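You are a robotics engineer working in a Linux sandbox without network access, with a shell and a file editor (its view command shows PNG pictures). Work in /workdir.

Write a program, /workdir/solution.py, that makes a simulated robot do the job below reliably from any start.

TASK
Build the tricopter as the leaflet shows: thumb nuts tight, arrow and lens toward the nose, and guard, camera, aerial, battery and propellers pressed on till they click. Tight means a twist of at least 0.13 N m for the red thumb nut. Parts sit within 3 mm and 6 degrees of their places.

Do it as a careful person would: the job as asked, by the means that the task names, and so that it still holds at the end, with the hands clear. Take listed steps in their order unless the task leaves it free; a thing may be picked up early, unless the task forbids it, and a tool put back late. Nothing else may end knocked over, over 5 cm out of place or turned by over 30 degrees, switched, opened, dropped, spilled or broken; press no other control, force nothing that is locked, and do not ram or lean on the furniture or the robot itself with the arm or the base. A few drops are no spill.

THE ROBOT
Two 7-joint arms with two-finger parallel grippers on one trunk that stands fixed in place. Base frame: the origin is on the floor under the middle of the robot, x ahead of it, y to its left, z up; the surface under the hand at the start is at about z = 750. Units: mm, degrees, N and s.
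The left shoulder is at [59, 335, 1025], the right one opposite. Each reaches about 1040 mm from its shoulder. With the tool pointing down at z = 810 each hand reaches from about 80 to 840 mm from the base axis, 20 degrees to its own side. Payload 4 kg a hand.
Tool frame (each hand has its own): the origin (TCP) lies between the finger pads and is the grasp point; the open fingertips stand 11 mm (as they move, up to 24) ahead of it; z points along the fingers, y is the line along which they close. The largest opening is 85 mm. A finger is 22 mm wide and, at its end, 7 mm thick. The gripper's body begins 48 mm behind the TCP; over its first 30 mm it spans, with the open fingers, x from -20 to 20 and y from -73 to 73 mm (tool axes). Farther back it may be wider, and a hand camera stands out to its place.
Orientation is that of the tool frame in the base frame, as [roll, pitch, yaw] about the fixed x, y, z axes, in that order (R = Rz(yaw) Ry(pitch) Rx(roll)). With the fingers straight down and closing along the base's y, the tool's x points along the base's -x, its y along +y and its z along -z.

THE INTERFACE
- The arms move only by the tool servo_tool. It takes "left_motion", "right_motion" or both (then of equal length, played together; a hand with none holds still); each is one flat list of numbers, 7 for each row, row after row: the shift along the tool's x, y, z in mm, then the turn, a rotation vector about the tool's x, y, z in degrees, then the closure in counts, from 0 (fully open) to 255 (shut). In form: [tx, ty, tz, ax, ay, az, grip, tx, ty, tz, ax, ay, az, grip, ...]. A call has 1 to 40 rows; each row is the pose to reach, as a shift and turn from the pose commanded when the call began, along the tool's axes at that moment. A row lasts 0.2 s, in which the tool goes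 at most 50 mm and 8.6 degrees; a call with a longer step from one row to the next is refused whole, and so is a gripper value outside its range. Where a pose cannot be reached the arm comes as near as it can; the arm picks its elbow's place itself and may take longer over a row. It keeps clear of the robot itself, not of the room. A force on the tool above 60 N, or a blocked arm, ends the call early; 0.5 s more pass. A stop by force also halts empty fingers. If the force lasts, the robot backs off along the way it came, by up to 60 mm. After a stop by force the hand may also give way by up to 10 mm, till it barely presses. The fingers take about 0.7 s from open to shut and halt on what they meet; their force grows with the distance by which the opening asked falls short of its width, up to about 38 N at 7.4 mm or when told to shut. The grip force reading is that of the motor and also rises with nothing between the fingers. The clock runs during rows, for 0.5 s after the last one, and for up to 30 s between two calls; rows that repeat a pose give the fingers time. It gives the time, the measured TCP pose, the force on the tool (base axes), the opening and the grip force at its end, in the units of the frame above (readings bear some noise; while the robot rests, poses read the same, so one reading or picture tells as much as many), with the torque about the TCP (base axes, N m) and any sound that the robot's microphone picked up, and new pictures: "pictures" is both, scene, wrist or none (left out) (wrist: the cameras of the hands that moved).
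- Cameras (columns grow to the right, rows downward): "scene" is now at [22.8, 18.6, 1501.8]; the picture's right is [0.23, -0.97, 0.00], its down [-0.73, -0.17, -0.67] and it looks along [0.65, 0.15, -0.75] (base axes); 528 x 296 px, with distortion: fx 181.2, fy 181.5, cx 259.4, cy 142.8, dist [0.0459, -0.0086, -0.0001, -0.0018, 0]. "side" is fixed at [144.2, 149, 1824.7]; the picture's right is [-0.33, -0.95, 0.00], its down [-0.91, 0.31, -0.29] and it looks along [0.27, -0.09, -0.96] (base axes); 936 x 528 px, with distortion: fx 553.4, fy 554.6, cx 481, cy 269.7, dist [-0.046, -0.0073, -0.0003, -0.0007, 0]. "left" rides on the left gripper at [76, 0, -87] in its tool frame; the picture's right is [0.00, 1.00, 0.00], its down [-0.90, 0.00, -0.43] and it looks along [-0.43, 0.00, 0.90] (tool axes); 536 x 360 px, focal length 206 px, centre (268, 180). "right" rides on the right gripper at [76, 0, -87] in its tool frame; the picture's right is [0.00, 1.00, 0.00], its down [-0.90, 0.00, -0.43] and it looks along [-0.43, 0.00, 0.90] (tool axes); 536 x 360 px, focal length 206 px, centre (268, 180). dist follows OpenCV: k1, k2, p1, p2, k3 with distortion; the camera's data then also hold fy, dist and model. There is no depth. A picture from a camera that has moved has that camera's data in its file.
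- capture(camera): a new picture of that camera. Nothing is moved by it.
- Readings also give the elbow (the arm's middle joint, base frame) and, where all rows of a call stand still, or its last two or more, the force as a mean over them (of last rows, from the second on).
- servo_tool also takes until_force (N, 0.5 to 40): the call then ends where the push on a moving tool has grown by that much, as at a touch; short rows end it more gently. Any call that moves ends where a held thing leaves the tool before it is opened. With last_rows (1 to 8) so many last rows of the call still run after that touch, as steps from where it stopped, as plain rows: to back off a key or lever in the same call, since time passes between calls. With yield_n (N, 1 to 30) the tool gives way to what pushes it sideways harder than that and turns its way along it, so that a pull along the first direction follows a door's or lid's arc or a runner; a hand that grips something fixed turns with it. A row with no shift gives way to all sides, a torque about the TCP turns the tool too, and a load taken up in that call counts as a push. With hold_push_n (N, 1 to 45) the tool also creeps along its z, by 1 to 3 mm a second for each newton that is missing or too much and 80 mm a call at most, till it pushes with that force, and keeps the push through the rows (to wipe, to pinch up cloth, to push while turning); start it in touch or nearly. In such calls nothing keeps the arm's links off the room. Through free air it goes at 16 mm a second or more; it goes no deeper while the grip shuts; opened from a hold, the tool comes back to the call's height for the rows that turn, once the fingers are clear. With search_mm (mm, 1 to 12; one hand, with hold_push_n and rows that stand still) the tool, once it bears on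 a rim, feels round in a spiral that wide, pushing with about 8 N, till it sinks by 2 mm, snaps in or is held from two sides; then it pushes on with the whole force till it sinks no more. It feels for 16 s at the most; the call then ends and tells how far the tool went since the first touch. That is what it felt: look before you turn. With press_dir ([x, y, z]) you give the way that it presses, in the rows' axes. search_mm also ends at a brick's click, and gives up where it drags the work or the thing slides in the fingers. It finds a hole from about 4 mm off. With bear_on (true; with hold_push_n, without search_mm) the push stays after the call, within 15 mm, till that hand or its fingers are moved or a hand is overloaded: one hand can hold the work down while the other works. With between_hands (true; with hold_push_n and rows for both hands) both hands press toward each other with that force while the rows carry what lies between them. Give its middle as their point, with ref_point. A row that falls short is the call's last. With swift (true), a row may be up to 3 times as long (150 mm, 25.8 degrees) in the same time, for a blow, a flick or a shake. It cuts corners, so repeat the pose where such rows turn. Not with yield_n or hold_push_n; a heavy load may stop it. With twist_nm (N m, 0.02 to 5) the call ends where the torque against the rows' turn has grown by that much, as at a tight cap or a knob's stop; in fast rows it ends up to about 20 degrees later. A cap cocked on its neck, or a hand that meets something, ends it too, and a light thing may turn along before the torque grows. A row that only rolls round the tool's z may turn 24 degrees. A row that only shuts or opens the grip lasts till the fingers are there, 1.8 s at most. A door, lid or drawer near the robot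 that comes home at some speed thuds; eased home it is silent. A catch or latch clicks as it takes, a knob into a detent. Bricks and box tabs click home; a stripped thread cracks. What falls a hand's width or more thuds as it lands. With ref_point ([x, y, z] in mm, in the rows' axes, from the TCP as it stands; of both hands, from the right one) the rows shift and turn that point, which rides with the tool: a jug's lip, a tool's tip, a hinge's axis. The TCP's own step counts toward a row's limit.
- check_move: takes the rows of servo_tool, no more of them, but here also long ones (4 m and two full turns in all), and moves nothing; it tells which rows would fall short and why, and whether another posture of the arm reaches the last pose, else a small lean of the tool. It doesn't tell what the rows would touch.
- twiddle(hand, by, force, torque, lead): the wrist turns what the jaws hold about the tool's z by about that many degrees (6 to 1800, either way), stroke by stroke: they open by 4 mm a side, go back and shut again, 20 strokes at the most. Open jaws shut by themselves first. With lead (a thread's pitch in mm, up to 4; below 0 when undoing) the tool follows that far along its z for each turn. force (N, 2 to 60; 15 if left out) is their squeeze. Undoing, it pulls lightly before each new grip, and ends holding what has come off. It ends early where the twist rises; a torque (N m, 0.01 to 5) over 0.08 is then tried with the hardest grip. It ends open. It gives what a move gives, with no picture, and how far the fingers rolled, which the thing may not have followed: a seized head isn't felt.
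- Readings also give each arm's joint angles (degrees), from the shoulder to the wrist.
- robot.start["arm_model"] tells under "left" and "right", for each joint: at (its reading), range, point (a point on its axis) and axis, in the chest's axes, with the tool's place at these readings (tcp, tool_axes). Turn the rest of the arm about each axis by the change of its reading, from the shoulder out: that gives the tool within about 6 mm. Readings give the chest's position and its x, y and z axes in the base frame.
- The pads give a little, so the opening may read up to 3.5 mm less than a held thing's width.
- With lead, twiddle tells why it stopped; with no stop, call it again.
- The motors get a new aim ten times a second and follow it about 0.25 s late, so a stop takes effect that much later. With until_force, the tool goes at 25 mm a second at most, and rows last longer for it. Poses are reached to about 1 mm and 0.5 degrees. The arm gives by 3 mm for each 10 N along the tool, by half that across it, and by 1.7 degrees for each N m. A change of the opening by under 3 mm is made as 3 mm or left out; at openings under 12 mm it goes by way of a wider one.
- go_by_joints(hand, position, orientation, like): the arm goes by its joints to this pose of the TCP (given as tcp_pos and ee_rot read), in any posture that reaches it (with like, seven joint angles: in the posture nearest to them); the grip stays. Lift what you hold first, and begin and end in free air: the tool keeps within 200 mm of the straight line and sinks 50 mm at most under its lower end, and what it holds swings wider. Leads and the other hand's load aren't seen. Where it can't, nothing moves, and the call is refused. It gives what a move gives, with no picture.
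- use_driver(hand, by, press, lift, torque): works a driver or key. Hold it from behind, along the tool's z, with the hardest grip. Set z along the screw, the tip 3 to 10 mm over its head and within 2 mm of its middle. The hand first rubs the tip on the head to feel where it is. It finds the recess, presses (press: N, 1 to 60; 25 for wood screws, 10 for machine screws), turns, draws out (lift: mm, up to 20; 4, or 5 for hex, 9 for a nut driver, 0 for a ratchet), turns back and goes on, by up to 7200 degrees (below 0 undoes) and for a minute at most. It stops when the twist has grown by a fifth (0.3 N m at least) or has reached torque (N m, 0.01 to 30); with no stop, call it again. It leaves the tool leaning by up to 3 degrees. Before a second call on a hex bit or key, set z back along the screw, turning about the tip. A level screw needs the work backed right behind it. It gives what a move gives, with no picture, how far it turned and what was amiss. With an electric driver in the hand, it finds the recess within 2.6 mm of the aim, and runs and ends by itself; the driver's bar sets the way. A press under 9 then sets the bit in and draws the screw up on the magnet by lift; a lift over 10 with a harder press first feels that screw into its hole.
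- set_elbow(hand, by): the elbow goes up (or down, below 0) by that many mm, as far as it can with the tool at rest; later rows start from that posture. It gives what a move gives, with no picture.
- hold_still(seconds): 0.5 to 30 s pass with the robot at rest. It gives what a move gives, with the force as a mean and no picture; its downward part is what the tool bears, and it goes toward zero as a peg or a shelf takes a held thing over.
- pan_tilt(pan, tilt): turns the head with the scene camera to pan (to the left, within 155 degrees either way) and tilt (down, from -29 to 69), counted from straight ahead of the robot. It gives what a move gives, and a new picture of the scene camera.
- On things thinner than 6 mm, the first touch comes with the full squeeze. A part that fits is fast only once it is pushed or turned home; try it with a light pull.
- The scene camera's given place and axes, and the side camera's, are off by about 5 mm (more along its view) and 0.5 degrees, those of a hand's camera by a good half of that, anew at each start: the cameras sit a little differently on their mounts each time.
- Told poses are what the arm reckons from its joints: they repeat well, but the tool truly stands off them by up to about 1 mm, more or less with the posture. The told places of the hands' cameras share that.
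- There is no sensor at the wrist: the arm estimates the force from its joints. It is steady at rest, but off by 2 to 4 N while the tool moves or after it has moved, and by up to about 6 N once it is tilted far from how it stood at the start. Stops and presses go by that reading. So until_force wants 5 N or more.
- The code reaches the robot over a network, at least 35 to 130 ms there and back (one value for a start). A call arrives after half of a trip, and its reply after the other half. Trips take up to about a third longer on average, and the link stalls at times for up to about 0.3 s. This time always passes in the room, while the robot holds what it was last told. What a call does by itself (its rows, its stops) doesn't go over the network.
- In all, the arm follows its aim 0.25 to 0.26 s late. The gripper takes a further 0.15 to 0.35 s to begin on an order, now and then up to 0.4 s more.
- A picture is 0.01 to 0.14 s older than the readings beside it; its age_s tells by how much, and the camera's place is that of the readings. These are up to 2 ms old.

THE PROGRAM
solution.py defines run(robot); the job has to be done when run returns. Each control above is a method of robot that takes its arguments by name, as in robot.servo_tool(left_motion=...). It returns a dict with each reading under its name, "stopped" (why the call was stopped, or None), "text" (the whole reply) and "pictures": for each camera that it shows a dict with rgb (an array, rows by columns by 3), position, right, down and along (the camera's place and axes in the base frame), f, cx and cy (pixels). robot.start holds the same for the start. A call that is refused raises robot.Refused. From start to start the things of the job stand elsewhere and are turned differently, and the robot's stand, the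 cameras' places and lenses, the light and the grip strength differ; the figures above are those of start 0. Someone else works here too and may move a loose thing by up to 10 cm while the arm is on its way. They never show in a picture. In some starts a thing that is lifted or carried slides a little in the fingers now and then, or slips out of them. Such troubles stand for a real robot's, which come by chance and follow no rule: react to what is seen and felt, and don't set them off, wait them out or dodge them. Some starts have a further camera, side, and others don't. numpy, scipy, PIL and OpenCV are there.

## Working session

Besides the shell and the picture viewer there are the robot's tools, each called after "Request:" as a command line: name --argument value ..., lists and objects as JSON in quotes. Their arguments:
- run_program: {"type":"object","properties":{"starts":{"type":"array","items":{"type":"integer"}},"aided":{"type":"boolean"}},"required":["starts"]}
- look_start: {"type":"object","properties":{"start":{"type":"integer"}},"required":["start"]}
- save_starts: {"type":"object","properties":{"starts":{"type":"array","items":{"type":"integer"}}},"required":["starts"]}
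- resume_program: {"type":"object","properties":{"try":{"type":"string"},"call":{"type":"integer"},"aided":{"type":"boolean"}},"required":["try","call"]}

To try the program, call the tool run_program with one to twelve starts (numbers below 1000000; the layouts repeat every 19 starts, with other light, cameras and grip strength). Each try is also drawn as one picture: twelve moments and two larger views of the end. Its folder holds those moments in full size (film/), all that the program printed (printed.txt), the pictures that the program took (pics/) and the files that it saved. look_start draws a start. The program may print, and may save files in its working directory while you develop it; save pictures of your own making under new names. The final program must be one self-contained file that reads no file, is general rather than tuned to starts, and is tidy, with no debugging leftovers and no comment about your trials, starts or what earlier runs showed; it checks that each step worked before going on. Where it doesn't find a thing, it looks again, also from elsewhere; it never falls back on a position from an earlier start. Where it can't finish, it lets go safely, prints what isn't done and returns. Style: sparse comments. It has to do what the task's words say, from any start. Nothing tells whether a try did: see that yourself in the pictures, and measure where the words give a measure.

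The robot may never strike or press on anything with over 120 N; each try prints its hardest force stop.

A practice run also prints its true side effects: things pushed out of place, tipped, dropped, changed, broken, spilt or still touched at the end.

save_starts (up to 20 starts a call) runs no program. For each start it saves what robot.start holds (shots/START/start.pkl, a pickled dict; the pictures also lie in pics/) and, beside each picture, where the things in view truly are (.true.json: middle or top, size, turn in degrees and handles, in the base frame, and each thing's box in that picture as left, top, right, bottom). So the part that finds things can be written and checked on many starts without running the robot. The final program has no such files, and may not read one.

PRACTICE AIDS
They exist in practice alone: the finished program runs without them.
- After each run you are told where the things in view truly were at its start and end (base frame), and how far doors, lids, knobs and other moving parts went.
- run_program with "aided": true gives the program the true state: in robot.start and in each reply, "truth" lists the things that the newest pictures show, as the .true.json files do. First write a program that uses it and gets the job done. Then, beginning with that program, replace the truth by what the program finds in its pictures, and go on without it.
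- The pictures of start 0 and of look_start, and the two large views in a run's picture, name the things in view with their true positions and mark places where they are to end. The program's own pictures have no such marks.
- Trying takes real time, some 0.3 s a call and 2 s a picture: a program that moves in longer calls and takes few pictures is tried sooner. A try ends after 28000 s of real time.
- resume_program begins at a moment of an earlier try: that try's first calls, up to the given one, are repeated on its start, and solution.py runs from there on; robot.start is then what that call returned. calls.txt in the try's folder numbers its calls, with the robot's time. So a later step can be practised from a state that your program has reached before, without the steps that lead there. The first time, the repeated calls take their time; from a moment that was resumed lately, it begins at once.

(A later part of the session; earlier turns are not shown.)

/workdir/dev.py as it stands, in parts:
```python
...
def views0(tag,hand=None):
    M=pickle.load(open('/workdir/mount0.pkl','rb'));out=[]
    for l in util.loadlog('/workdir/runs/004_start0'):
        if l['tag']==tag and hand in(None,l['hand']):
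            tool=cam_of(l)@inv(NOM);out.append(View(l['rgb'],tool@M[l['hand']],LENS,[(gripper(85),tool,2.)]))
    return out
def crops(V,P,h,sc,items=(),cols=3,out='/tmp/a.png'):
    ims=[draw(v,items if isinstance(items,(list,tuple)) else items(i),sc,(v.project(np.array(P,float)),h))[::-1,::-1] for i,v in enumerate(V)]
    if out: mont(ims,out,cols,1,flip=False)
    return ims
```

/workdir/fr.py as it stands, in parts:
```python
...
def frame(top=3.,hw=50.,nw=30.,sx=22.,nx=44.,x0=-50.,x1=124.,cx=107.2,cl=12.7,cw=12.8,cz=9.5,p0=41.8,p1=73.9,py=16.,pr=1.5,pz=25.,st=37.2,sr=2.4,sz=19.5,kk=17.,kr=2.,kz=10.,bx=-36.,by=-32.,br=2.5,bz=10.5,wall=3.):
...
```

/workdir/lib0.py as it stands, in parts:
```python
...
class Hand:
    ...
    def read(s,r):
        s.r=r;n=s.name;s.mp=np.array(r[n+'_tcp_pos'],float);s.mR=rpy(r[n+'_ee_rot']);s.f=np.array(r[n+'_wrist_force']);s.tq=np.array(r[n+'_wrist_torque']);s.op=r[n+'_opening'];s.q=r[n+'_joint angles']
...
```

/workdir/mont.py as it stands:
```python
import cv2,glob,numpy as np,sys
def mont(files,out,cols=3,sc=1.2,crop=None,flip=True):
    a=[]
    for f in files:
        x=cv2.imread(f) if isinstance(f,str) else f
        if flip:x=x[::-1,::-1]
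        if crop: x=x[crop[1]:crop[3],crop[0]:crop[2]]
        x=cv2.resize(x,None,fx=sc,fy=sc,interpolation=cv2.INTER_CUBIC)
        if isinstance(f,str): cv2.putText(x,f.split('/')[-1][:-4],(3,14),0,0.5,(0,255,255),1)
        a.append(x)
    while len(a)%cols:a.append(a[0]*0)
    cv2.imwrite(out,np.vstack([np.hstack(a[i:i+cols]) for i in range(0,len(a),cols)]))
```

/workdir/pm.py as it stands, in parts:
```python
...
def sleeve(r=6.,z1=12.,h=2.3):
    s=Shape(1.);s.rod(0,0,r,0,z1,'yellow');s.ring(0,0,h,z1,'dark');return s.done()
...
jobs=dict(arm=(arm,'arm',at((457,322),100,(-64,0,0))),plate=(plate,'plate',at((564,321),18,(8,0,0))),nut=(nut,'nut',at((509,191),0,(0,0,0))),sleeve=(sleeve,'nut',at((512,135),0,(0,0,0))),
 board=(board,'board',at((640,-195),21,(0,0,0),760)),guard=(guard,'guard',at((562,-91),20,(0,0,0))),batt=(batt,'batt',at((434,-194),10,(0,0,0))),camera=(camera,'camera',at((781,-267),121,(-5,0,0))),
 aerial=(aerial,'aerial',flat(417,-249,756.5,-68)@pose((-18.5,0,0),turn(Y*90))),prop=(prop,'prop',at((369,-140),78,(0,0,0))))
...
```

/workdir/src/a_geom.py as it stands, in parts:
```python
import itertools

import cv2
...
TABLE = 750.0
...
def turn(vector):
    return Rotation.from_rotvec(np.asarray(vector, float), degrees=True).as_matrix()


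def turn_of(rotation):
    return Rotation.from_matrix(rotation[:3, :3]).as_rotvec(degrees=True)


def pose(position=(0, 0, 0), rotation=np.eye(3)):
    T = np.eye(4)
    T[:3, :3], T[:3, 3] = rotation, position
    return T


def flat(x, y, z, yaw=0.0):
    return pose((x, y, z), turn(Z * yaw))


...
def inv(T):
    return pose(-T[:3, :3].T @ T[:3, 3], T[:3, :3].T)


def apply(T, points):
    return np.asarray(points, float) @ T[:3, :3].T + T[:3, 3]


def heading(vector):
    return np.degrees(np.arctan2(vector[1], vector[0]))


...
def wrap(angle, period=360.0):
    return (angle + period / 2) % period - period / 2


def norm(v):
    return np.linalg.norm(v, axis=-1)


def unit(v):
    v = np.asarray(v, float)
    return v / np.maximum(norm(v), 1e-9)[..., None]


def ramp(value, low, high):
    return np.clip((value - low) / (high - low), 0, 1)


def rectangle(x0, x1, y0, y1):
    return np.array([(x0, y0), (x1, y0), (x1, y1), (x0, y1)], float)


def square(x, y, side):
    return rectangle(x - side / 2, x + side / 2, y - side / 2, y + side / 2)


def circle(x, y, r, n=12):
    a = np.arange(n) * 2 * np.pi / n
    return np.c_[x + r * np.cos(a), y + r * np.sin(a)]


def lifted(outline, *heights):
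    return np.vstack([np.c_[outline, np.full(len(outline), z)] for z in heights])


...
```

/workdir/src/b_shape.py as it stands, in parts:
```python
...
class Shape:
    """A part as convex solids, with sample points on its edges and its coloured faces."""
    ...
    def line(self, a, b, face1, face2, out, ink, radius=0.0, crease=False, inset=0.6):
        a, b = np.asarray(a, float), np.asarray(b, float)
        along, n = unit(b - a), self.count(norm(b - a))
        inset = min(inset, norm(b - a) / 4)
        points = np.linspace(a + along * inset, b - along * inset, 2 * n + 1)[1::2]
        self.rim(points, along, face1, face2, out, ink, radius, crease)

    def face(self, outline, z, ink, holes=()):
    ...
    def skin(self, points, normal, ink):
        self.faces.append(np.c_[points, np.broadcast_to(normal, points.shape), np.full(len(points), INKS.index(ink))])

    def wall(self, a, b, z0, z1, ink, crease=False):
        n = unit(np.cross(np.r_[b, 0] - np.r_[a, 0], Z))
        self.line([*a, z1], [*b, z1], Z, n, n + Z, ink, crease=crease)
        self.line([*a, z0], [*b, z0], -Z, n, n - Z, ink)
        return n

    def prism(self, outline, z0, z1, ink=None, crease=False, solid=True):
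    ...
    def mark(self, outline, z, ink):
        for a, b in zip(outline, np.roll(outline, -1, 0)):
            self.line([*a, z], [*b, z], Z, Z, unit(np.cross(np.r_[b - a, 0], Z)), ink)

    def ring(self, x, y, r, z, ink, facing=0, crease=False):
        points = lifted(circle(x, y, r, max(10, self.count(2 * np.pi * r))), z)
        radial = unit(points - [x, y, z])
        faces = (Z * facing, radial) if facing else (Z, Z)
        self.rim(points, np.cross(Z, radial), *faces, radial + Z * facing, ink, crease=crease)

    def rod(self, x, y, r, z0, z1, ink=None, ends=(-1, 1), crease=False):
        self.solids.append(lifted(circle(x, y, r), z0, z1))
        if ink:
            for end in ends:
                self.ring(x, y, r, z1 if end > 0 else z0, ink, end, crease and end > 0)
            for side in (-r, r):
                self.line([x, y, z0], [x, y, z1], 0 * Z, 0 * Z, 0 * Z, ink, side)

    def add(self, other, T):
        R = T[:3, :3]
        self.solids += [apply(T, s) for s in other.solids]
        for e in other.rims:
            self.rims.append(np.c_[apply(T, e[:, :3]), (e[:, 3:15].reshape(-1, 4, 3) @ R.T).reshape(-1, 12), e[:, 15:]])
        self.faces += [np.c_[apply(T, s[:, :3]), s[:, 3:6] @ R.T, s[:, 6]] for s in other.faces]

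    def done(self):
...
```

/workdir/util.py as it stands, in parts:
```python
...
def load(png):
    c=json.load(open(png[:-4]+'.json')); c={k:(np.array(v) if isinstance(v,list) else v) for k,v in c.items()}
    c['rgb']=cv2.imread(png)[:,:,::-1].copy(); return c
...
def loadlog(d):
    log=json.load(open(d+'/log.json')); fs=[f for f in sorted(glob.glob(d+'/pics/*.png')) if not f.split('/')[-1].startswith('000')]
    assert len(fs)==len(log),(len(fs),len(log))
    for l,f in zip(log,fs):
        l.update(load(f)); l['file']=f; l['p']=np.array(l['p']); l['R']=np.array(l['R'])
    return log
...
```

```bash
cd /workdir && cat > t1.py <<'EOF'
exec(open('pm.py').read().split("if __name__")[0])
ims=[]
for name,(b,tag,T) in jobs.items():
    V=views0(tag);s=b();h=min(100,s.radius*1.9)
    ims+=[cv2.resize(np.ascontiguousarray(x),(300,300)) for x in crops([V[0],V[-1]],apply(T,s.centre),h,150/h,[],out=None)]
mont(ims,'/tmp/a.png',5,1,flip=False)
import pickle
d=pickle.load(open('shots/0/start.pkl','rb'))
print(d.keys());print(d['arm_model']['left']);print(d['text'][:1500])
for l in util.loadlog('runs/004_start0'):
    if l['tag'] in('frame','camera','prop','aerial'):print(l['hand'],l['tag'],l['p'],round(heading(-l['R'][:,0])),round(np.degrees(np.arccos(-l['R'][2,2]))),l['q'])
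EOF
python t1.py; python pm.py 2>&1 | grep -v '^   '; python t1.py >/dev/null
```

```text
dict_keys(['stopped', 'text', 't', 'left_tcp_pos', 'left_ee_rot', 'left_wrist_force', 'left_wrist_torque', 'left_opening', 'left_gripper_force', 'left_joint angles', 'left_elbow', 'right_tcp_pos', 'right_ee_rot', 'right_wrist_force', 'right_wrist_torque', 'right_opening', 'right_gripper_force', 'right_joint angles', 'right_elbow', 'chest position', 'chest axes', 'head pan, tilt', 'pictures', 'arm_model'])
{'at': [-9.72, 34.17, -49.37, 81.46, 26.08, 76.07, 139.12], 'range': [[-175.0, 175.0], [-126.0, 126.0], [-175.0, 175.0], [2.0, 145.0], [-175.0, 175.0], [-117.0, 117.0], [-175.0, 175.0]], 'point': [[60.0, 330.0, -128.4], [59.1, 335.3, 0.0], [174.5, 361.5, 174.1], [287.7, 376.7, 350.8], [437.5, 239.4, 303.7], [515.1, 171.9, 278.4], [515.3, 171.7, 111.0]], 'axis': [[0.0, 0.0, -1.0], [-0.1688, 0.9857, 0.0], [0.5537, 0.0948, 0.8273], [0.509, 0.7478, -0.4263], [0.734, -0.6358, -0.2389], [0.6549, 0.7557, 0.0007], [0.0019, -0.0007, -1.0]], 'slides': [False, False, False, False, False, False, False], 'tcp': [515.6, 171.6, -31.1], 'tool_axes': [[-1.0, 0.0005, -0.0019], [0.0005, 1.0, -0.0007], [0.0019, -0.0007, -1.0]]}
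t: 0.0
left_tcp_pos: [515.6, 171.7, 993.8]
left_ee_rot: [-180.0, 0.1, -180.0]
left_wrist_force: [0.0, 0.0, 0.0]
left_wrist_torque: [0.0, 0.0, 0.0]
left_opening: 85.0
left_gripper_force: 0.0
left_joint angles: [-9.7, 34.2, -49.4, 81.5, 26.1, 76.1, 139.1]
left_elbow: [288.2, 377.1, 1375.9]
right_tcp_pos: [484.3, -246.3, 1061.9]
right_ee_rot: [180.0, 0.1, -180.0]
right_wrist_force: [0.0, 0.0, 0.0]
right_wrist_torque: [0.0, 0.0, 0.0]
right_opening: 85.0
right_gripper_force: 0.1
right_joint angles: [-28.8, 29.6, -65.6, 81.9, 26.9, 85.4, 144.0]
right_elbow: [234.1, -436.1, 1392.9]
chest position: [0.0, -0.1, 1024.9]
chest axes: [[1.0, 0.0004, 0.0], [-0.0004, 1.0, 0.0], [0.0, 0.0, 1.0]]
head pan, tilt: [13.3, 48.2]
left frame [525.   24.8 815.5] 0 0 [12.6, 53.4, -39.8, 79.6, 36.4, 59.9, 120.8]
left frame [522.1  31.9 815.6] 45 0 [16.8, 49.8, -29.2, 81.2, 26.6, 56.0, 82.6]
left frame [515.   35.1 815.3] 90 0 [22.5, 46.8, -18.0, 83.2, 16.2, 52.7, 44.8]
left frame [508.3  31.5 814.9] 135 0 [29.8, 45.0, -6.3, 84.6, 5.6, 50.7, 7.1]
left frame [505.   24.5 814.6] 180 0 [37.4, 44.8, 5.5, 84.6, -5.2, 51.0, -30.1]
left frame [508.   17.7 815. ] -135 0 [44.6, 45.9, 17.3, 83.7, -15.7, 52.7, -67.6]
left frame [515.2  14.5 815.6] -90 0 [50.4, 48.3, 28.7, 82.2, -25.6, 55.9, -105.2]
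left frame [500.1  14.6 795.5] -90 0 [51.4, 48.7, 27.9, 85.8, -26.5, 51.9, -104.9]
left frame [490.   24.6 795.1] -180 0 [37.9, 45.2, 4.3, 88.4, -4.0, 46.4, -32.2]
left frame [499.8  34.4 795.1] 90 0 [22.1, 47.7, -20.0, 86.9, 19.3, 48.9, 41.2]
left frame [509.9  24.9 794.9] 0 0 [11.8, 54.7, -41.7, 83.6, 40.3, 57.0, 116.2]
left frame [569.7  24.7 794.9] 0 0 [11.7, 59.7, -41.6, 70.8, 39.8, 63.3, 123.8]
left frame [559.4  34.4 795. ] 90 0 [19.7, 53.2, -21.0, 74.5, 20.2, 56.0, 45.8]
left frame [549.7  24.8 795.3] 180 0 [32.7, 50.4, 1.7, 76.2, -1.7, 53.3, -30.4]
left frame [519.7  14.7 809.8] 90 40 [47.1, 71.0, -3.4, 40.7, 28.6, 99.9, 37.6]
left frame [509.7  24.2 810. ] 0 30 [38.8, 40.1, -10.3, 110.0, 75.3, 28.5, 66.5]
right frame [525.3  24.7 814.9] 0 0 [15.9, 58.7, -46.2, 72.1, 42.5, 66.2, 115.3]
right frame [522.8  32.1 814.7] 45 0 [13.7, 62.5, -55.4, 71.5, 50.7, 70.5, 155.4]
right frame [514.9  34.  814.8] 78 0 [10.2, 88.2, -103.7, 72.8, 92.6, 103.4, 175.5]
right frame [514.8  34.  814.7] 78 0 [10.2, 88.2, -103.7, 72.8, 92.6, 103.4, 175.5]
right frame [514.8  34.  814.7] 78 0 [10.2, 88.2, -103.7, 72.8, 92.6, 103.4, 175.5]
right frame [514.8  34.  814.7] 78 0 [10.2, 88.2, -103.7, 72.8, 92.6, 103.4, 175.5]
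right frame [514.5  14.2 815.4] -90 0 [6.8, 84.2, -97.0, 75.5, 86.3, 98.4, 7.0]
right frame [499.6  14.8 795. ] -90 0 [6.4, 85.6, -95.6, 79.2, 86.8, 96.5, 4.0]
right frame [489.8  24.8 794.9] -180 0 [7.5, 84.2, -93.5, 79.5, 84.9, 94.5, -87.3]
right frame [499.9  34.4 795. ] 90 0 [8.8, 81.6, -89.1, 76.2, 81.9, 91.2, -175.0]
right frame [509.6  24.7 795. ] 0 0 [71.5, 72.2, 79.3, 79.2, -70.5, 83.1, -175.2]
right frame [550.7  24.7 795.1] 0 0 [66.4, 84.4, 98.0, 70.5, -87.4, 99.2, -175.4]
right frame [559.8  34.7 795.6] 90 0 [64.9, 83.4, 95.9, 66.1, -86.3, 98.3, -88.2]
right frame [549.8  24.8 795.9] -180 0 [66.4, 83.2, 96.0, 70.1, -85.5, 98.0, 4.5]
right frame [520.5  14.5 810.2] 90 40 [56.2, 70.7, 72.8, 100.6, -103.5, 97.2, -47.9]
right frame [509.9  24.3 810.5] 0 30 [92.8, 73.1, 83.5, 104.8, -81.3, 50.2, -167.4]
right aerial [ 442.2 -249.3  790.9] 0 0 [59.6, 77.4, 96.0, 118.2, -76.2, 89.3, -120.6]
right aerial [ 417.3 -224.8  790.3] 90 0 [65.3, 70.3, 90.1, 121.5, -72.9, 79.8, -35.3]
right aerial [ 392.5 -249.5  790.3] -180 0 [62.5, 59.6, 81.6, 126.9, -68.7, 66.3, 57.6]
right aerial [ 417.9 -274.3  790.5] -90 0 [52.5, 49.6, 67.3, 123.1, -61.0, 53.1, 142.1]
right aerial [ 357.1 -249.4  820.9] 180 0 [68.4, 55.8, 89.1, 131.7, -63.5, 67.4, 57.5]
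right prop [ 395.5 -140.9  790.3] 0 0 [76.8, 82.4, 101.0, 119.2, -78.0, 96.0, -136.1]
right prop [ 370.6 -115.5  790.6] 90 0 [82.9, 76.7, 96.0, 120.5, -75.5, 88.5, -51.7]
right prop [ 345.  -140.9  790.5] -180 0 [83.6, 68.1, 90.1, 127.0, -72.0, 77.3, 41.3]
right prop [ 370.1 -165.8  791. ] -90 0 [76.0, 58.3, 79.6, 125.4, -67.8, 64.7, 131.4]
right prop [ 310.7 -140.4  820.7] -180 0 [90.1, 65.5, 97.3, 130.7, -66.8, 79.3, 40.4]
right camera [ 766.  -266.5  794.8] 0 20 [36.6, 81.6, 89.4, 71.1, -93.5, 76.1, -144.2]
right camera [ 770.6 -276.9  794.7] 45 20 [24.4, 79.8, 84.0, 61.3, -98.0, 87.1, -98.1]
right camera [ 781.4 -281.2  794.8] 90 20 [4.0, 82.7, 79.0, 18.8, -97.0, 98.4, -77.5]
right camera [ 780.7 -251.4  795. ] 90 0 [14.5, 82.3, 87.4, 17.1, -85.2, 96.4, -87.4]
right camera [ 770.4 -255.9  794.7] 135 0 [18.2, 82.7, 91.0, 26.7, -87.9, 97.0, -36.3]
right camera [ 765.6 -266.7  794.8] 180 0 [18.8, 82.5, 90.5, 30.0, -86.8, 96.9, 11.2]
right camera [ 770.7 -277.2  794.6] -135 0 [16.8, 82.4, 89.6, 27.0, -86.1, 96.7, 55.3]
right camera [ 781.1 -281.4  794.6] -90 0 [12.9, 82.5, 89.1, 19.2, -86.8, 96.8, 96.4]
right camera [ 766.  -266.3  819.9] -180 0 [17.9, 80.3, 89.9, 27.7, -85.4, 98.6, 10.2]
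right camera [ 781.  -251.3  820. ] 90 0 [11.4, 80.4, 84.8, 10.1, -83.0, 98.6, -91.1]
arm x0=10.78(0.09) hw=8.03(0.03) top=11.25(0.12) step=53.00(0.75) mx=105.34(0.07) br=14.54(0.04) mr=11.47(0.07) m0=15.00(0.75) m1=25.96(0.22) cr=10.75(0.07) m2=27.81(0.16) h1=5.56(0.08) h2=5.48(0.08) e0=59.02(0.10) e1=80.34(0.12) ew=5.74(0.05) ez=14.45(0.18) sr=1.60(0.75) k=16.80(0.09) wr=4.62(0.04) inl 0.73
plate x0=-24.24(0.03) x1=30.14(0.03) hw=17.65(0.02) w=3.25(0.03) tw=9.05(0.02) tl=46.35(0.03) tz=3.83(0.05) h=5.61(0.05) hx=37.24(0.04) inl 0.84
nut r=11.22(0.04) z0=4.11(0.21) z1=14.90(0.16) h=2.59(0.04) inl 0.82
sleeve r=5.97(0.03) z1=11.69(0.15) h=1.96(0.05) inl 0.82
board hw=21.02(0.03) t=1.88(0.09) h=4.28(0.05) p=16.04(0.03) c0=15.49(0.04) c1=21.08(0.04) cl=7.85(0.04) cz=8.05(0.12) k0=-14.94(0.08) k1=-4.86(0.08) kw=5.05(0.05) a0=-1.10(0.10) a1=7.88(0.09) a2=18.30(0.17) aw=2.24(0.05) ah=6.91(0.12) cx=0.07(0.05) inl 0.83
guard hw=22.58(0.02) z0=10.53(0.18) z1=17.93(0.15) r=4.90(0.18) p=15.97(0.16) iw=19.00(0.75) inl 0.93
batt hl=23.84(0.04) hw=13.67(0.02) z1=18.91(0.11) b=12.06(0.03) bw=13.68(0.05) c=1.70(0.08) inl 0.77
camera hl=8.60(0.03) hw=9.07(0.03) z1=20.30(0.10) lr=6.15(0.05) l1=18.62(0.07) lz=13.10(0.12) inl 0.68
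aerial r=6.60(0.03) b=8.60(0.09) z1=34.75(0.13) r2=3.90(0.16) br=6.55(0.06) inl 0.84
prop r=6.39(0.06) z1=12.55(0.32) L=45.24(0.09) w=6.48(0.03) xm=23.83(0.38) bz=6.75(0.17) pitch=0.35(0.02) x0=5.41(0.34) sweep=-0.36(0.34) r1=5.92(0.21) z2=14.18(0.59) inl 0.84
```

View /tmp/a.png

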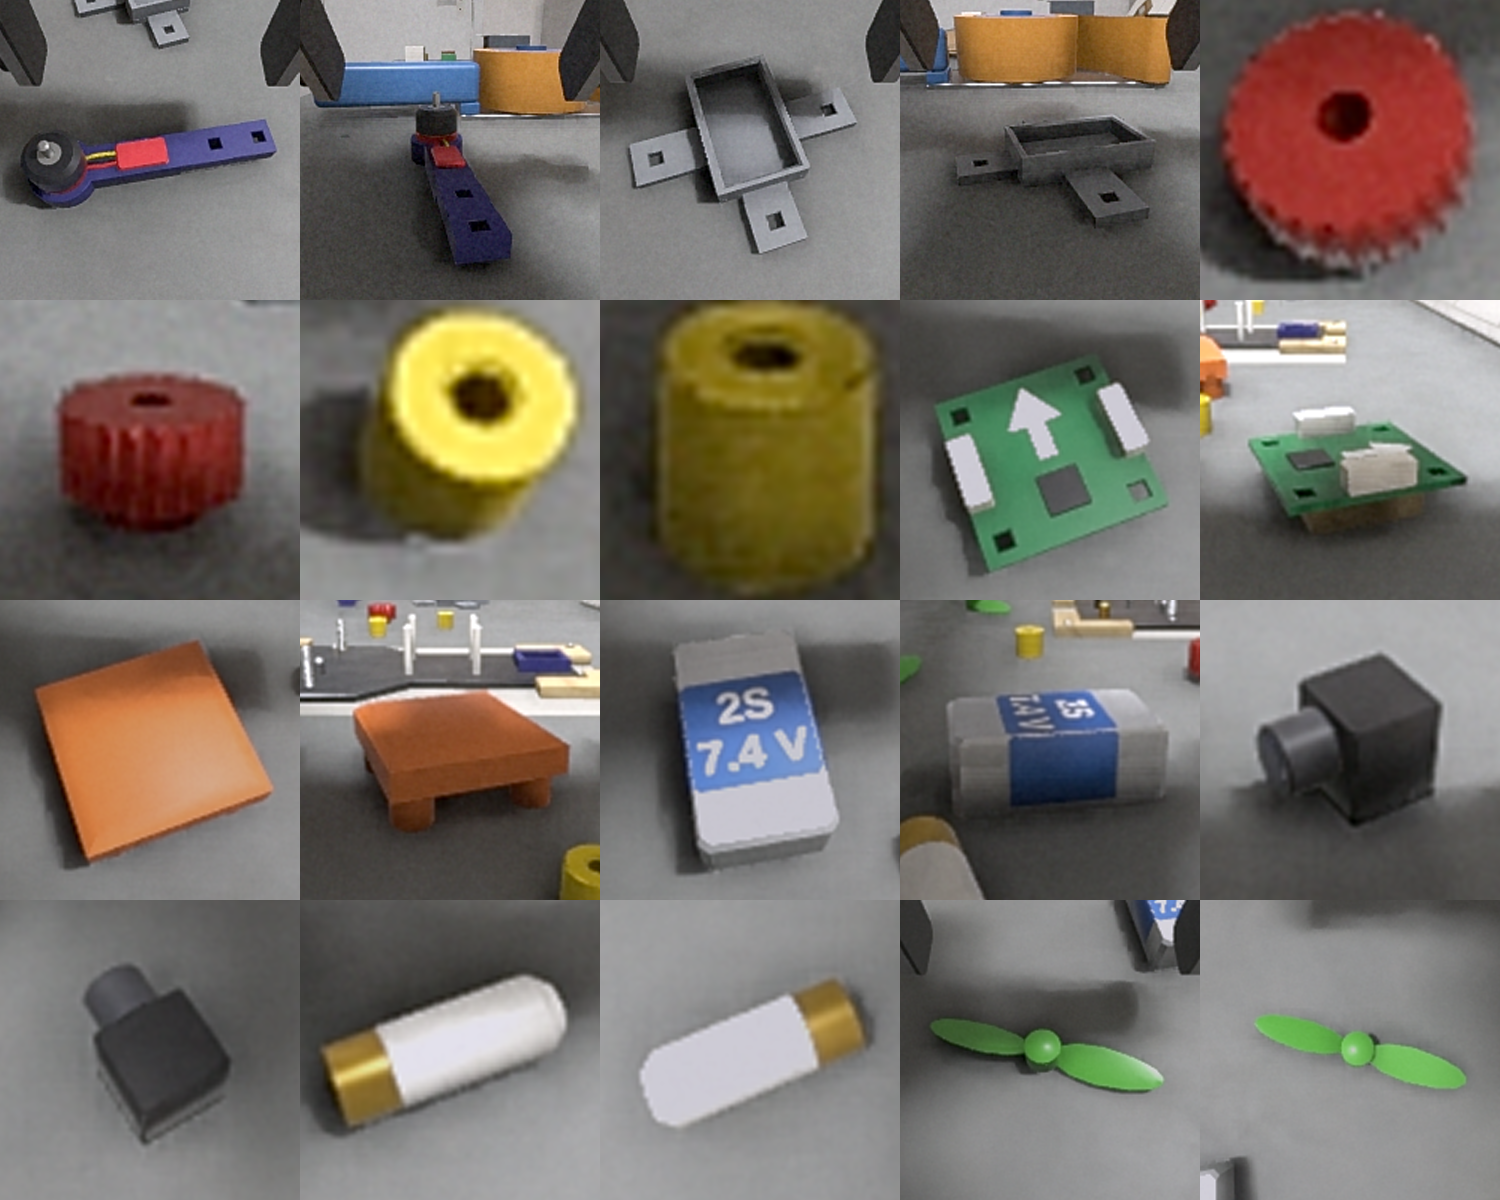

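```bash
cd /workdir && cat > src/c_parts.py <<'EOF'


# ---------------------------------------------------------------- the gripper

MOUNT = pose((76.29, 0, -87.14), np.array([[0, -0.90267, -0.43036], [1, 0, 0], [0, -0.43036, 0.90267]]))


def finger_reach(opening):
    """How far the fingertips stand ahead of the TCP."""
    return np.sqrt(57.5 ** 2 - (opening / 2 - 5.7) ** 2) - 33.2


def gripper(opening):
    return gripper_at(round(opening * 2) / 2)


@functools.cache
def gripper_at(opening):
    s, half, tip = Shape(), opening / 2, finger_reach(opening)
    knuckle, swing = np.array([half + 7.7, tip - 44.5]), np.radians(45 * (1 - opening / 85))
    elbow = np.array([30.6 + 31.8 * np.cos(swing - 0.13), -83 + 31.8 * np.sin(swing - 0.13)])
    heel = knuckle + [18, -6.5]
    back = ((half + 5, tip - 1), (half + 9, tip - 2), (half + 14, tip - 10), (half + 15, tip - 40),
            (half + 5, tip - 40))

    def joint(centre, r, width):
        return [(x, *p) for p in circle(*centre, r, 8) for x in (-width, width)]

    pieces = [lifted(rectangle(-11, 11, half, half + 7.5), tip - 38, tip),
              [(x, *p) for x in (-7.5, 7.5) for p in back],
              joint(knuckle, 6.5, 19.5) + joint((13.2, -77), 7.5, 19.5),
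              joint(knuckle, 6.5, 14) + joint(heel, 6.5, 14),
              joint(heel, 6.5, 14) + joint(elbow, 10, 14)]
    s.solids = [np.array(piece, float) * [1, side, 1] for piece in pieces for side in (-1, 1)]
    s.solids.append(np.r_[lifted(rectangle(-31, 31, -20, 20), -63), lifted(circle(0, 0, 39), -80, -150)])
    return s.done()


def jaw_outline():
    """Edges of the open fingers as the hand's camera sees them, in the tool's frame."""
    s, facing = Shape(0.7), unit([1, 0, -1])
    for a, b, out in (((-11, 42.78, -23), (-11, 42.78, 5), -X - Y),
                      ((-6, 42.6, 10.55), (6, 42.6, 10.55), Z - Y),
                      ((10, 43.5, 8.69), (10, 48, 8.69), X + Z),
                      ((7.5, 55.69, -22.5), (7.5, 55.6, -9.3), Y),
                      ((19.5, 20.68, -59.8), (19.5, 29.92, -49), Z - Y),
                      ((13.5, 70.51, -56.8), (13.5, 72.34, -42), Y),
                      ((14.23, 8.49, -51), (14.23, 12.99, -51), X + Z),
                      ((14.23, 7.49, -51), (11.29, 1.5, -51), X + Z)):
        for mirror in (X + Y + Z, X - Y + Z):
            s.line(a * mirror, b * mirror, facing, facing, out * mirror, 'dark', inset=0)
    return s.done()


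# ---------------------------------------------------------------- the parts (z up from their feet, x to the nose)

ARM_HEADINGS = (90, -90, 180)
STUD, MOTOR = 37.0, 105.2
PINS = ((42, 16), (42, -16), (74, 16), (74, -16))
POST, SOCKET = (-36, -32), (107.7, 0)


def frame_shape():
    s = Shape(2.0)
    s.prism(np.array([(-50, -50), (22, -50), (44, -30), (44, 30), (22, 50), (-50, 50)], float), 0, 3)
    s.prism(rectangle(39, 124, -30, 30), 0, 3)
    for side in (1, -1):
        border = (np.array([(-22, -50), (22, -50), (44, -30), (98, -30)]) * [1, side])[::side]
        for a, b in zip(border, border[1:]):
            s.wall(a, b, 0, 3, 'dark')
        for x0, x1, y0, y1 in ((-64, -24, 51, 64.5), (-64, -51, 22, 51), (100, 137.5, 30.5, 44),
                               (124.5, 137.5, 16, 31)):
            s.prism(rectangle(x0, x1, *sorted((side * y0, side * y1))), 0, 5.5)
        s.face(rectangle(45, 95, *sorted((side * 36, side * 52))), 0, 'light')
    s.wall((-50, 20), (-50, -20), 0, 3, 'dark')
    s.wall((124, -14), (124, 14), 0, 3, 'dark')
    for x, y in PINS:
        s.rod(x, y, 1.8, 3, 25, 'light', ends=())
    for angle in ARM_HEADINGS:
        x, y, _ = turn(Z * angle) @ X
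        s.rod(STUD * x, STUD * y, 2.5, 3, 19.5, 'light', ends=())
        s.rod(17 * x, 17 * y, 2.3, 3, 10)
    s.rod(*POST, 3, 3, 10.5, 'brass', ends=(1,))
    s.prism(rectangle(SOCKET[0] - 12.3, SOCKET[0] + 12.3, -13, 13), 3, 9.5, 'navy')
    s.face(rectangle(-45, 20, -45, 45), 3, 'dark')
    s.face(rectangle(45, 92, -26, 26), 3, 'dark')
    s.skin(np.array([(SOCKET[0] + x, y, 9.5) for x, y in circle(0, 0, 11, 4)]), Z, 'navy')
    return s.done()


def arm_shape():
    s = Shape()
    s.prism(rectangle(10.8, 53, -8, 8), 3, 11.1)
    s.prism(rectangle(52, MOTOR, -8, 8), 0, 11.1)
    for a, b, z in (((10.8, 8), (10.8, -8), 3), ((10.8, -8), (53, -8), 3), ((53, 8), (10.8, 8), 3),
                    ((53, -8), (90, -8), 0), ((90, 8), (53, 8), 0)):
        s.wall(a, b, z, 11.1, 'navy')
    s.rod(MOTOR, 0, 14.5, 0, 11.1, 'navy')
    s.rod(MOTOR, 0, 10, 11, 15)
    s.rod(MOTOR, 0, 11.5, 15, 26, 'dark', ends=(1,))
    s.rod(MOTOR, 0, 10.7, 26, 27.8, 'dark', ends=(1,))
    s.ring(MOTOR, 0, 4.6, 28.3, 'light')
    s.rod(MOTOR, 0, 1.8, 27.8, 37)
    holes = [square(x, 0, 5.5) for x in (17, STUD)]
    for hole in holes:
        s.mark(hole, 11.1, 'dark')
    s.prism(rectangle(59, 80.3, -5.75, 5.75), 11, 14.4, 'red')
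    s.face(rectangle(11, 58, -7, 7), 11.1, 'navy', holes)
    s.face(rectangle(60, 79, -5, 5), 14.4, 'red')
    s.skin(lifted(circle(MOTOR, 0, 8), 27.8), Z, 'dark')
    return s.done()


def plate_shape():
    s = Shape()
    s.prism(rectangle(-24.2, 30.1, -17.6, 17.6), 0, 12, 'any', crease=True)
    s.mark(rectangle(-21, 26.9, -14.4, 14.4), 12, 'any')
    for angle in ARM_HEADINGS:
        tab, root = Shape(), 24.2 if angle == 180 else 17.6
        outline = rectangle(root, 46.3, -9, 9)
        tab.prism(outline, 0, 3.9)
        for a, b in zip(outline, outline[1:]):
            tab.wall(a, b, 0, 3.9, 'any', crease=True)
        tab.mark(square(STUD, 0, 5.6), 3.9, 'dark')
        tab.face(rectangle(root, 33, -8, 8), 3.9, 'any')
        s.add(tab, flat(0, 0, 0, angle))
    return s.done()


def washer_shape(ink, radius, z0, z1, bore):
    s = Shape(1.1)
    s.rod(0, 0, radius, z0, z1, ink)
    s.ring(0, 0, bore, z1, 'dark')
    s.skin(lifted(circle(0, 0, (radius + bore) / 2), z1), Z, ink)
    s.sleeve(radius, np.linspace(z0, z1, 4)[1:3], ink)
    return s


def nut_shape():
    s = washer_shape('red', 11.25, 4, 15, 2.6)
    s.rod(0, 0, 7, 0, 4)
    return s.done()


def sleeve_shape():
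    return washer_shape('yellow', 6, 0, 11.8, 2).done()


def board_shape():
    s = Shape()
    s.prism(square(0, 0, 42), 0, 1.9, 'green')
    holes = [square(x, y, 4.3) for x in (-16, 16) for y in (-16, 16)]
    arrow = np.array([(-1, -2.25), (7.9, -2.25), (7.9, -6.9), (18.3, 0), (7.9, 6.9), (7.9, 2.25), (-1, 2.25)])
    chip = square(-10, 0, 10)
    for hole in holes:
        s.mark(hole, 1.9, 'dark')
    for y in (15.5, -21):
        s.prism(rectangle(-7.9, 7.9, y, y + 5.5), 1.9, 8, 'light')
    s.mark(chip, 2.7, 'dark')
    s.mark(arrow, 1.9, 'light')
    s.face(rectangle(-20, 20, -14, 14), 1.9, 'green', [arrow, chip])
    s.face(arrow, 1.9, 'light')
    s.skin(lifted(circle(-10, 0, 3, 6), 2.7), Z, 'dark')
    return s.done()


def guard_shape():
    s = Shape()
    s.prism(square(0, 0, 45.1), 10.5, 18, 'orange', crease=True)
    s.solids.append(np.r_[lifted(square(0, 0, 45.1), 18), lifted(square(0, 0, 14), 20)])
    for x, y in square(0, 0, 32):
        s.rod(x, y, 4.8, 0, 10.5, 'orange', ends=(-1,))
    s.face(square(0, 0, 42), 20, 'orange')
    return s.done()


def battery_shape():
    s = Shape()
    corner = np.array([(23.85, 12), (22.15, 13.7)])
    s.prism(np.r_[corner, corner[::-1] * [-1, 1], -corner, corner[::-1] * [1, -1]], 0, 19, 'any', crease=True)
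    for end in (1, -1):
        s.wall((-12 * end, -13.7 * end), (12 * end, -13.7 * end), 0, 19, 'blue')
        s.line((12 * end, -13.7, 19), (12 * end, 13.7, 19), Z, Z, X * end, 'blue')
        for side in (1, -1):
            s.line((12 * end, 13.7 * side, 0), (12 * end, 13.7 * side, 19), Y * side, Y * side, X * end, 'blue')
        s.skin(np.array([(18 * end, y, 19) for y in range(-9, 10, 3)]), Z, 'any')
        s.skin(np.array([(x, 13.7 * end, z) for x in (-8, 0, 8) for z in (6, 13)]), Y * end, 'blue')
        s.skin(np.array([(x, y * end, 19) for x, y in ((10, 11), (7, 11), (4, 11), (10.5, 8))]), Z, 'blue')
    return s.done()


def camera_shape():
    s, barrel = Shape(1.2), Shape(1.2)
    s.prism(rectangle(-8.6, 8.6, -9.1, 9.1), 0, 20.3, 'dark')
    s.face(rectangle(-8, 8, -8, 8), 20.3, 'dark')
    barrel.rod(0, 0, 6.15, 8.6, 18.6, 'dark', ends=(1,))
    barrel.sleeve(6.15, (11, 13.5, 16), 'dark')
    s.add(barrel, pose((0, 0, 13.1), turn(Y * 90)))
    return s.done()


def aerial_shape():
    s = Shape(1.2)
    s.rod(0, 0, 6.55, 0, 8.6, 'brass')
    s.rod(0, 0, 6.6, 8.6, 34.7, 'light', ends=(1,))
    s.rod(0, 0, 3.9, 34.7, 37, 'light', ends=(1,))
    s.sleeve(6.55, (2, 4.3, 6.6), 'brass')
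    s.sleeve(6.6, (14, 22, 30), 'light')
    return s.done()


def propeller_shape():
    s, blade = Shape(), Shape()
    s.rod(0, 0, 6.4, 0, 12.5, 'lime')
    s.rod(0, 0, 4, 12.5, 14)
    angles = np.radians(np.arange(-150, 151, 15.0))
    x, y = 23.8 + np.where(np.cos(angles) > 0, 21.4, 20.4) * np.cos(angles), 6.5 * np.sin(angles)
    border, normal = np.c_[x, y, 6.75 + 0.35 * y], unit([0, -0.35, 1])
    for a, b in zip(border, border[1:]):
        blade.line(a, b, normal, normal, unit(np.cross(b - a, normal)), 'lime', inset=0)
    blade.solids.append(np.r_[border - 0.4 * Z, border + 0.1 * Z])
    blade.skin(np.array([(x, y, 6.85 + 0.35 * y) for x in range(14, 39, 6) for y in (-2, 2)]), normal, 'lime')
    for angle in (0, 180):
        s.add(blade, flat(0, 0, 0, angle))
    s.skin(lifted(circle(0, 0, 2.5, 4), 14), Z, 'lime')
    return s.done()
EOF
python - <<'EOF'
import re
p='/workdir/src/b_shape.py';s=open(p).read()
s=s.replace('''    def wall(self, a, b''','''    def sleeve(self, r, heights, ink):
        points = lifted(circle(0, 0, r), *heights)
        self.skin(points, unit(points * [1, 1, 0]), ink)

    def wall(self, a, b''')
open(p,'w').write(s)
p='/workdir/src/a_geom.py';s=open(p).read()
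s=s.replace('import itertools\n','import functools\nimport itertools\n');open(p,'w').write(s)
EOF
cat > src/f_hand.py <<'EOF'


# ---------------------------------------------------------------- moving

DOWN = np.diag([-1.0, 1.0, -1.0])


class Trouble(Exception):
    """A step did not go as it should."""


def pointing(yaw, tilt=0.0):
    """Fingers down; at yaw 0 the camera is on the robot's side, and a tilt above 0 lowers it."""
    return turn(Z * yaw) @ turn(-Y * tilt) @ DOWN


def lean_and_yaw(T):
    axis = np.cross(-Z, T[:3, 2])
    lean = unit(axis) * np.degrees(np.arctan2(norm(axis), -T[2, 2]))
    return lean, heading((turn(-lean) @ T[:3, :3] @ DOWN)[:, 0])


def glide(start, goal, step, winding=None):
    """Poses from start to goal that ease in and out; winding is the rough turn about the vertical."""
    (lean0, yaw0), (lean1, yaw1) = lean_and_yaw(start), lean_and_yaw(goal)
    spin, shift = wrap(yaw1 - yaw0), goal[:3, 3] - start[:3, 3]
    if winding is not None:
        spin += 360 * round((winding - spin) / 360)
    rows = max(1, int(np.ceil(max(norm(shift) / step, (abs(spin) + norm(lean1 - lean0)) / 8))))
    speeds = np.r_[0.5, np.ones(rows - 1), 0.5]
    return [pose(start[:3, 3] + s * shift, turn(lean0 + s * (lean1 - lean0)) @ pointing(yaw0 + s * spin))
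            for s in np.cumsum(speeds) / rows]


class Hand:
    def __init__(self, robot, name):
        self.robot, self.name, self.side = robot, name, 1 if name == 'left' else -1
        start = robot.start
        chest = pose(start['chest position'], np.array(start['chest axes']).T)
        self.shoulder = apply(chest, start['arm_model'][name]['point'][1])
        self.mount, self.table, self.grip = MOUNT, TABLE, 0
        self.read(start)

    def read(self, reply):
        self.reply, self.stopped = reply, reply['stopped']
        rotation = Rotation.from_euler('xyz', reply[self.name + '_ee_rot'], degrees=True)
        self.T = pose(reply[self.name + '_tcp_pos'], rotation.as_matrix())
        self.force = np.array(reply[self.name + '_wrist_force'])
        self.opening, self.joints = reply[self.name + '_opening'], reply[self.name + '_joint angles']

    def posture(self, T):
        """With the elbow up: the arm's stretch, and the wrist's bend and roll."""
        ahead = T[:3, 2]
        span = T[:3, 3] - 309.5 * ahead - self.shoulder
        stretch, out = norm(span), unit(span)
        along = min((stretch ** 2 + 420.7 ** 2 - 314.5 ** 2) / (2 * stretch), 420.7)
        forearm = unit(span - out * along - unit(Z - out * out[2]) * np.sqrt(420.7 ** 2 - along ** 2))
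        hinge = unit(np.cross(forearm, ahead))
        roll = self.side * np.degrees(np.arctan2(-hinge @ T[:3, 0], -hinge @ T[:3, 1]))
        return stretch, np.degrees(np.arccos(np.clip(forearm @ ahead, -1, 1))), roll

    def strain(self, T):
        """0 for an easy pose, more for an awkward one, and infinite for one out of reach."""
        stretch, bend, roll = self.posture(T)
        if not 300 < stretch < 726 or not 18 < bend < 112:
            return np.inf
        return (2 * ramp(stretch, 680, 726) ** 2 + ramp(stretch, 380, 300) + 2 * ramp(bend, 35, 18)
                + 2 * ramp(bend, 100, 112) + 1.5 * ramp(abs(roll), 140, 180))

    def winding(self, goal):
        azimuths = [heading(T[:3, 3] - self.shoulder) for T in (self.T, goal)]
        return self.side * (self.joints[6] / 0.85 - self.posture(goal)[2]) + azimuths[1] - azimuths[0]

    def play(self, poses, look=False, **options):
        while poses:
            back, rows = inv(self.T), []
            for T in poses[:40]:
                rotation = turn_of(back @ T)
                if norm(rotation) > 170:
                    break
                rows.append([*(back @ T)[:3, 3], *rotation, self.grip])
            poses = poses[len(rows):]
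            if look and not poses:
                options['pictures'] = 'wrist'
            self.read(self.robot.servo_tool(**{self.name + '_motion': np.ravel(rows).tolist()}, **options))
            if self.stopped or (poses and not self.is_at(poses[0], 60, 10)):
                return False
        return True

    def is_at(self, T, shift=3.0, angle=2.0):
        gap = inv(self.T) @ T
        return norm(gap[:3, 3]) < shift and norm(turn_of(gap)) < angle

    def picture(self):
        if self.name not in (self.reply.get('pictures') or {}):
            self.play([self.T], look=True)
        return self.reply['pictures'][self.name]
EOF
cat > exp_survey.py <<'EOF'
import pickle
def run(robot):
    hands=[Hand(robot,n) for n in('left','right')];log=[]
    def go(h,T,look):
        h.play(glide(h.T,T,45,h.winding(T))+[T],look=look)
        print(h.name,h.reply['t'],h.T[:3,3]-T[:3,3],h.joints,np.round(h.posture(T)),h.stopped)
        if look:log.append(dict(hand=h.name,T=h.T,pic=h.picture(),op=h.opening))
    L,R=hands
    go(R,pose((420,-400,950),pointing(-60)),False)
    for h in hands:
        for y in (76,226,376):
            go(h,pose((590,h.side*y,923),pointing(90*h.side)),True)
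        go(h,pose((420,400*h.side,950),pointing(60*h.side)),False)
    pickle.dump(log,open('survey.pkl','wb'))
    try: print(len(open('/workdir/dev.py').read()))
    except Exception as e: print(e)
EOF
cat > build.sh <<'EOF'
#!/bin/sh
cd /workdir && cat src/[a-z]_*.py $* > solution.py && python -c "import ast;ast.parse(open('solution.py').read())" && wc -l solution.py
EOF
chmod +x build.sh; ./build.sh exp_survey.py
python - <<'EOF'
exec(open('/workdir/dev.py').read())
for f in (frame_shape,arm_shape,plate_shape,nut_shape,sleeve_shape,board_shape,guard_shape,battery_shape,camera_shape,aerial_shape,propeller_shape,jaw_outline):
    s=f();print(f.__name__,len(s.edges),len(s.paint),len(s.planes))
class Rb: start=pickle.load(open('/workdir/shots/0/start.pkl','rb'))
H={n:Hand(Rb,n) for n in('left','right')}
for l in util.loadlog('/workdir/runs/004_start0')[8:60:2]:
    T=pose(l['p'],l['R']);print(l['hand'],np.round(H[l['hand']].posture(T)),l['q'],np.round(lean_and_yaw(T)[1]))
print(H['right'].posture(H['right'].T),H['right'].joints)
EOF
```

```text
720 solution.py
frame_shape 590 169 222
arm_shape 620 90 88
plate_shape 702 117 24
nut_shape 163 36 28
sleeve_shape 101 36 14
board_shape 489 47 18
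guard_shape 396 36 68
battery_shape 456 34 10
camera_shape 232 72 20
aerial_shape 185 72 42
propeller_shape 182 24 74
jaw_outline 278 0 0
left [568.  53. 146.] [12.6, 53.4, -39.8, 79.6, 36.4, 59.9, 120.8] -0.0
left [556.  52.  57.] [22.5, 46.8, -18.0, 83.2, 16.2, 52.7, 44.8] 90.0
left [553.  51. -34.] [37.4, 44.8, 5.5, 84.6, -5.2, 51.0, -30.1] 180.0
left [ 565.   53. -125.] [50.4, 48.3, 28.7, 82.2, -25.6, 55.9, -105.2] -90.0
left [537.  47. -36.] [37.9, 45.2, 4.3, 88.4, -4.0, 46.4, -32.2] -180.0
left [552.  49. 146.] [11.8, 54.7, -41.7, 83.6, 40.3, 57.0, 116.2] 0.0
left [590.  54.  59.] [19.7, 53.2, -21.0, 74.5, 20.2, 56.0, 45.8] 90.0
left [694. 100.  39.] [47.1, 71.0, -3.4, 40.7, 28.6, 99.9, 37.6] 90.0
left [432.  35. 178.] [-27.8, 44.1, -44.1, 108.9, 43.2, 45.1, 139.5] -0.0
left [383.  30.  -1.] [3.5, 31.1, 3.7, 119.5, -4.4, 29.6, 3.6] 180.0
left [353.  29.  -3.] [5.0, 25.7, 4.7, 125.1, -3.9, 29.2, 2.4] -180.0
left [535.  46. 179.] [-19.8, 52.3, -36.8, 87.1, 36.2, 52.9, 151.2] 0.0
left [487.  40.  -1.] [7.3, 41.5, 10.0, 99.0, -10.5, 40.6, 8.2] -180.0
left [456.  40.  -2.] [9.6, 35.0, 12.5, 105.3, -10.9, 40.7, 9.0] 180.0
left [510.  43. 160.] [0.1, 48.2, -31.6, 93.1, 31.8, 47.8, 135.0] 0.0
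left [465.  37. -22.] [32.5, 39.9, 17.2, 104.2, -18.0, 38.6, -4.7] 180.0
left [438.  38. -24.] [36.5, 33.7, 19.4, 109.6, -16.8, 39.3, -7.0] -180.0
right [606.  67. 142.] [15.3, 51.9, -49.9, 69.9, 38.7, 74.6, 116.5] 0.0
right [606.  67. 141.] [15.5, 51.9, -49.8, 69.8, 38.7, 74.7, 116.5] 0.0
right [606.  67. 141.] [15.5, 51.9, -49.8, 69.8, 38.7, 74.7, 116.5] 0.0
right [606.  67. 141.] [15.5, 51.9, -49.8, 69.8, 38.7, 74.7, 116.5] 0.0
right [598.  57. 142.] [15.9, 58.7, -46.2, 72.1, 42.5, 66.2, 115.3] 0.0
right [ 594.   57. -141.] [10.2, 88.2, -103.7, 72.8, 92.6, 103.4, 175.5] 78.0
right [ 594.   57. -141.] [10.2, 88.2, -103.7, 72.8, 92.6, 103.4, 175.5] 78.0
right [583.  55.  52.] [6.8, 84.2, -97.0, 75.5, 86.3, 98.4, 7.0] -90.0
right [568.  51. -40.] [7.5, 84.2, -93.5, 79.5, 84.9, 94.5, -87.3] 180.0
(np.float64(556.3799624371594), np.float64(79.83113583205204), np.float64(168.26931987709574)) [-28.8, 29.6, -65.6, 81.9, 26.9, 85.4, 144.0]
```

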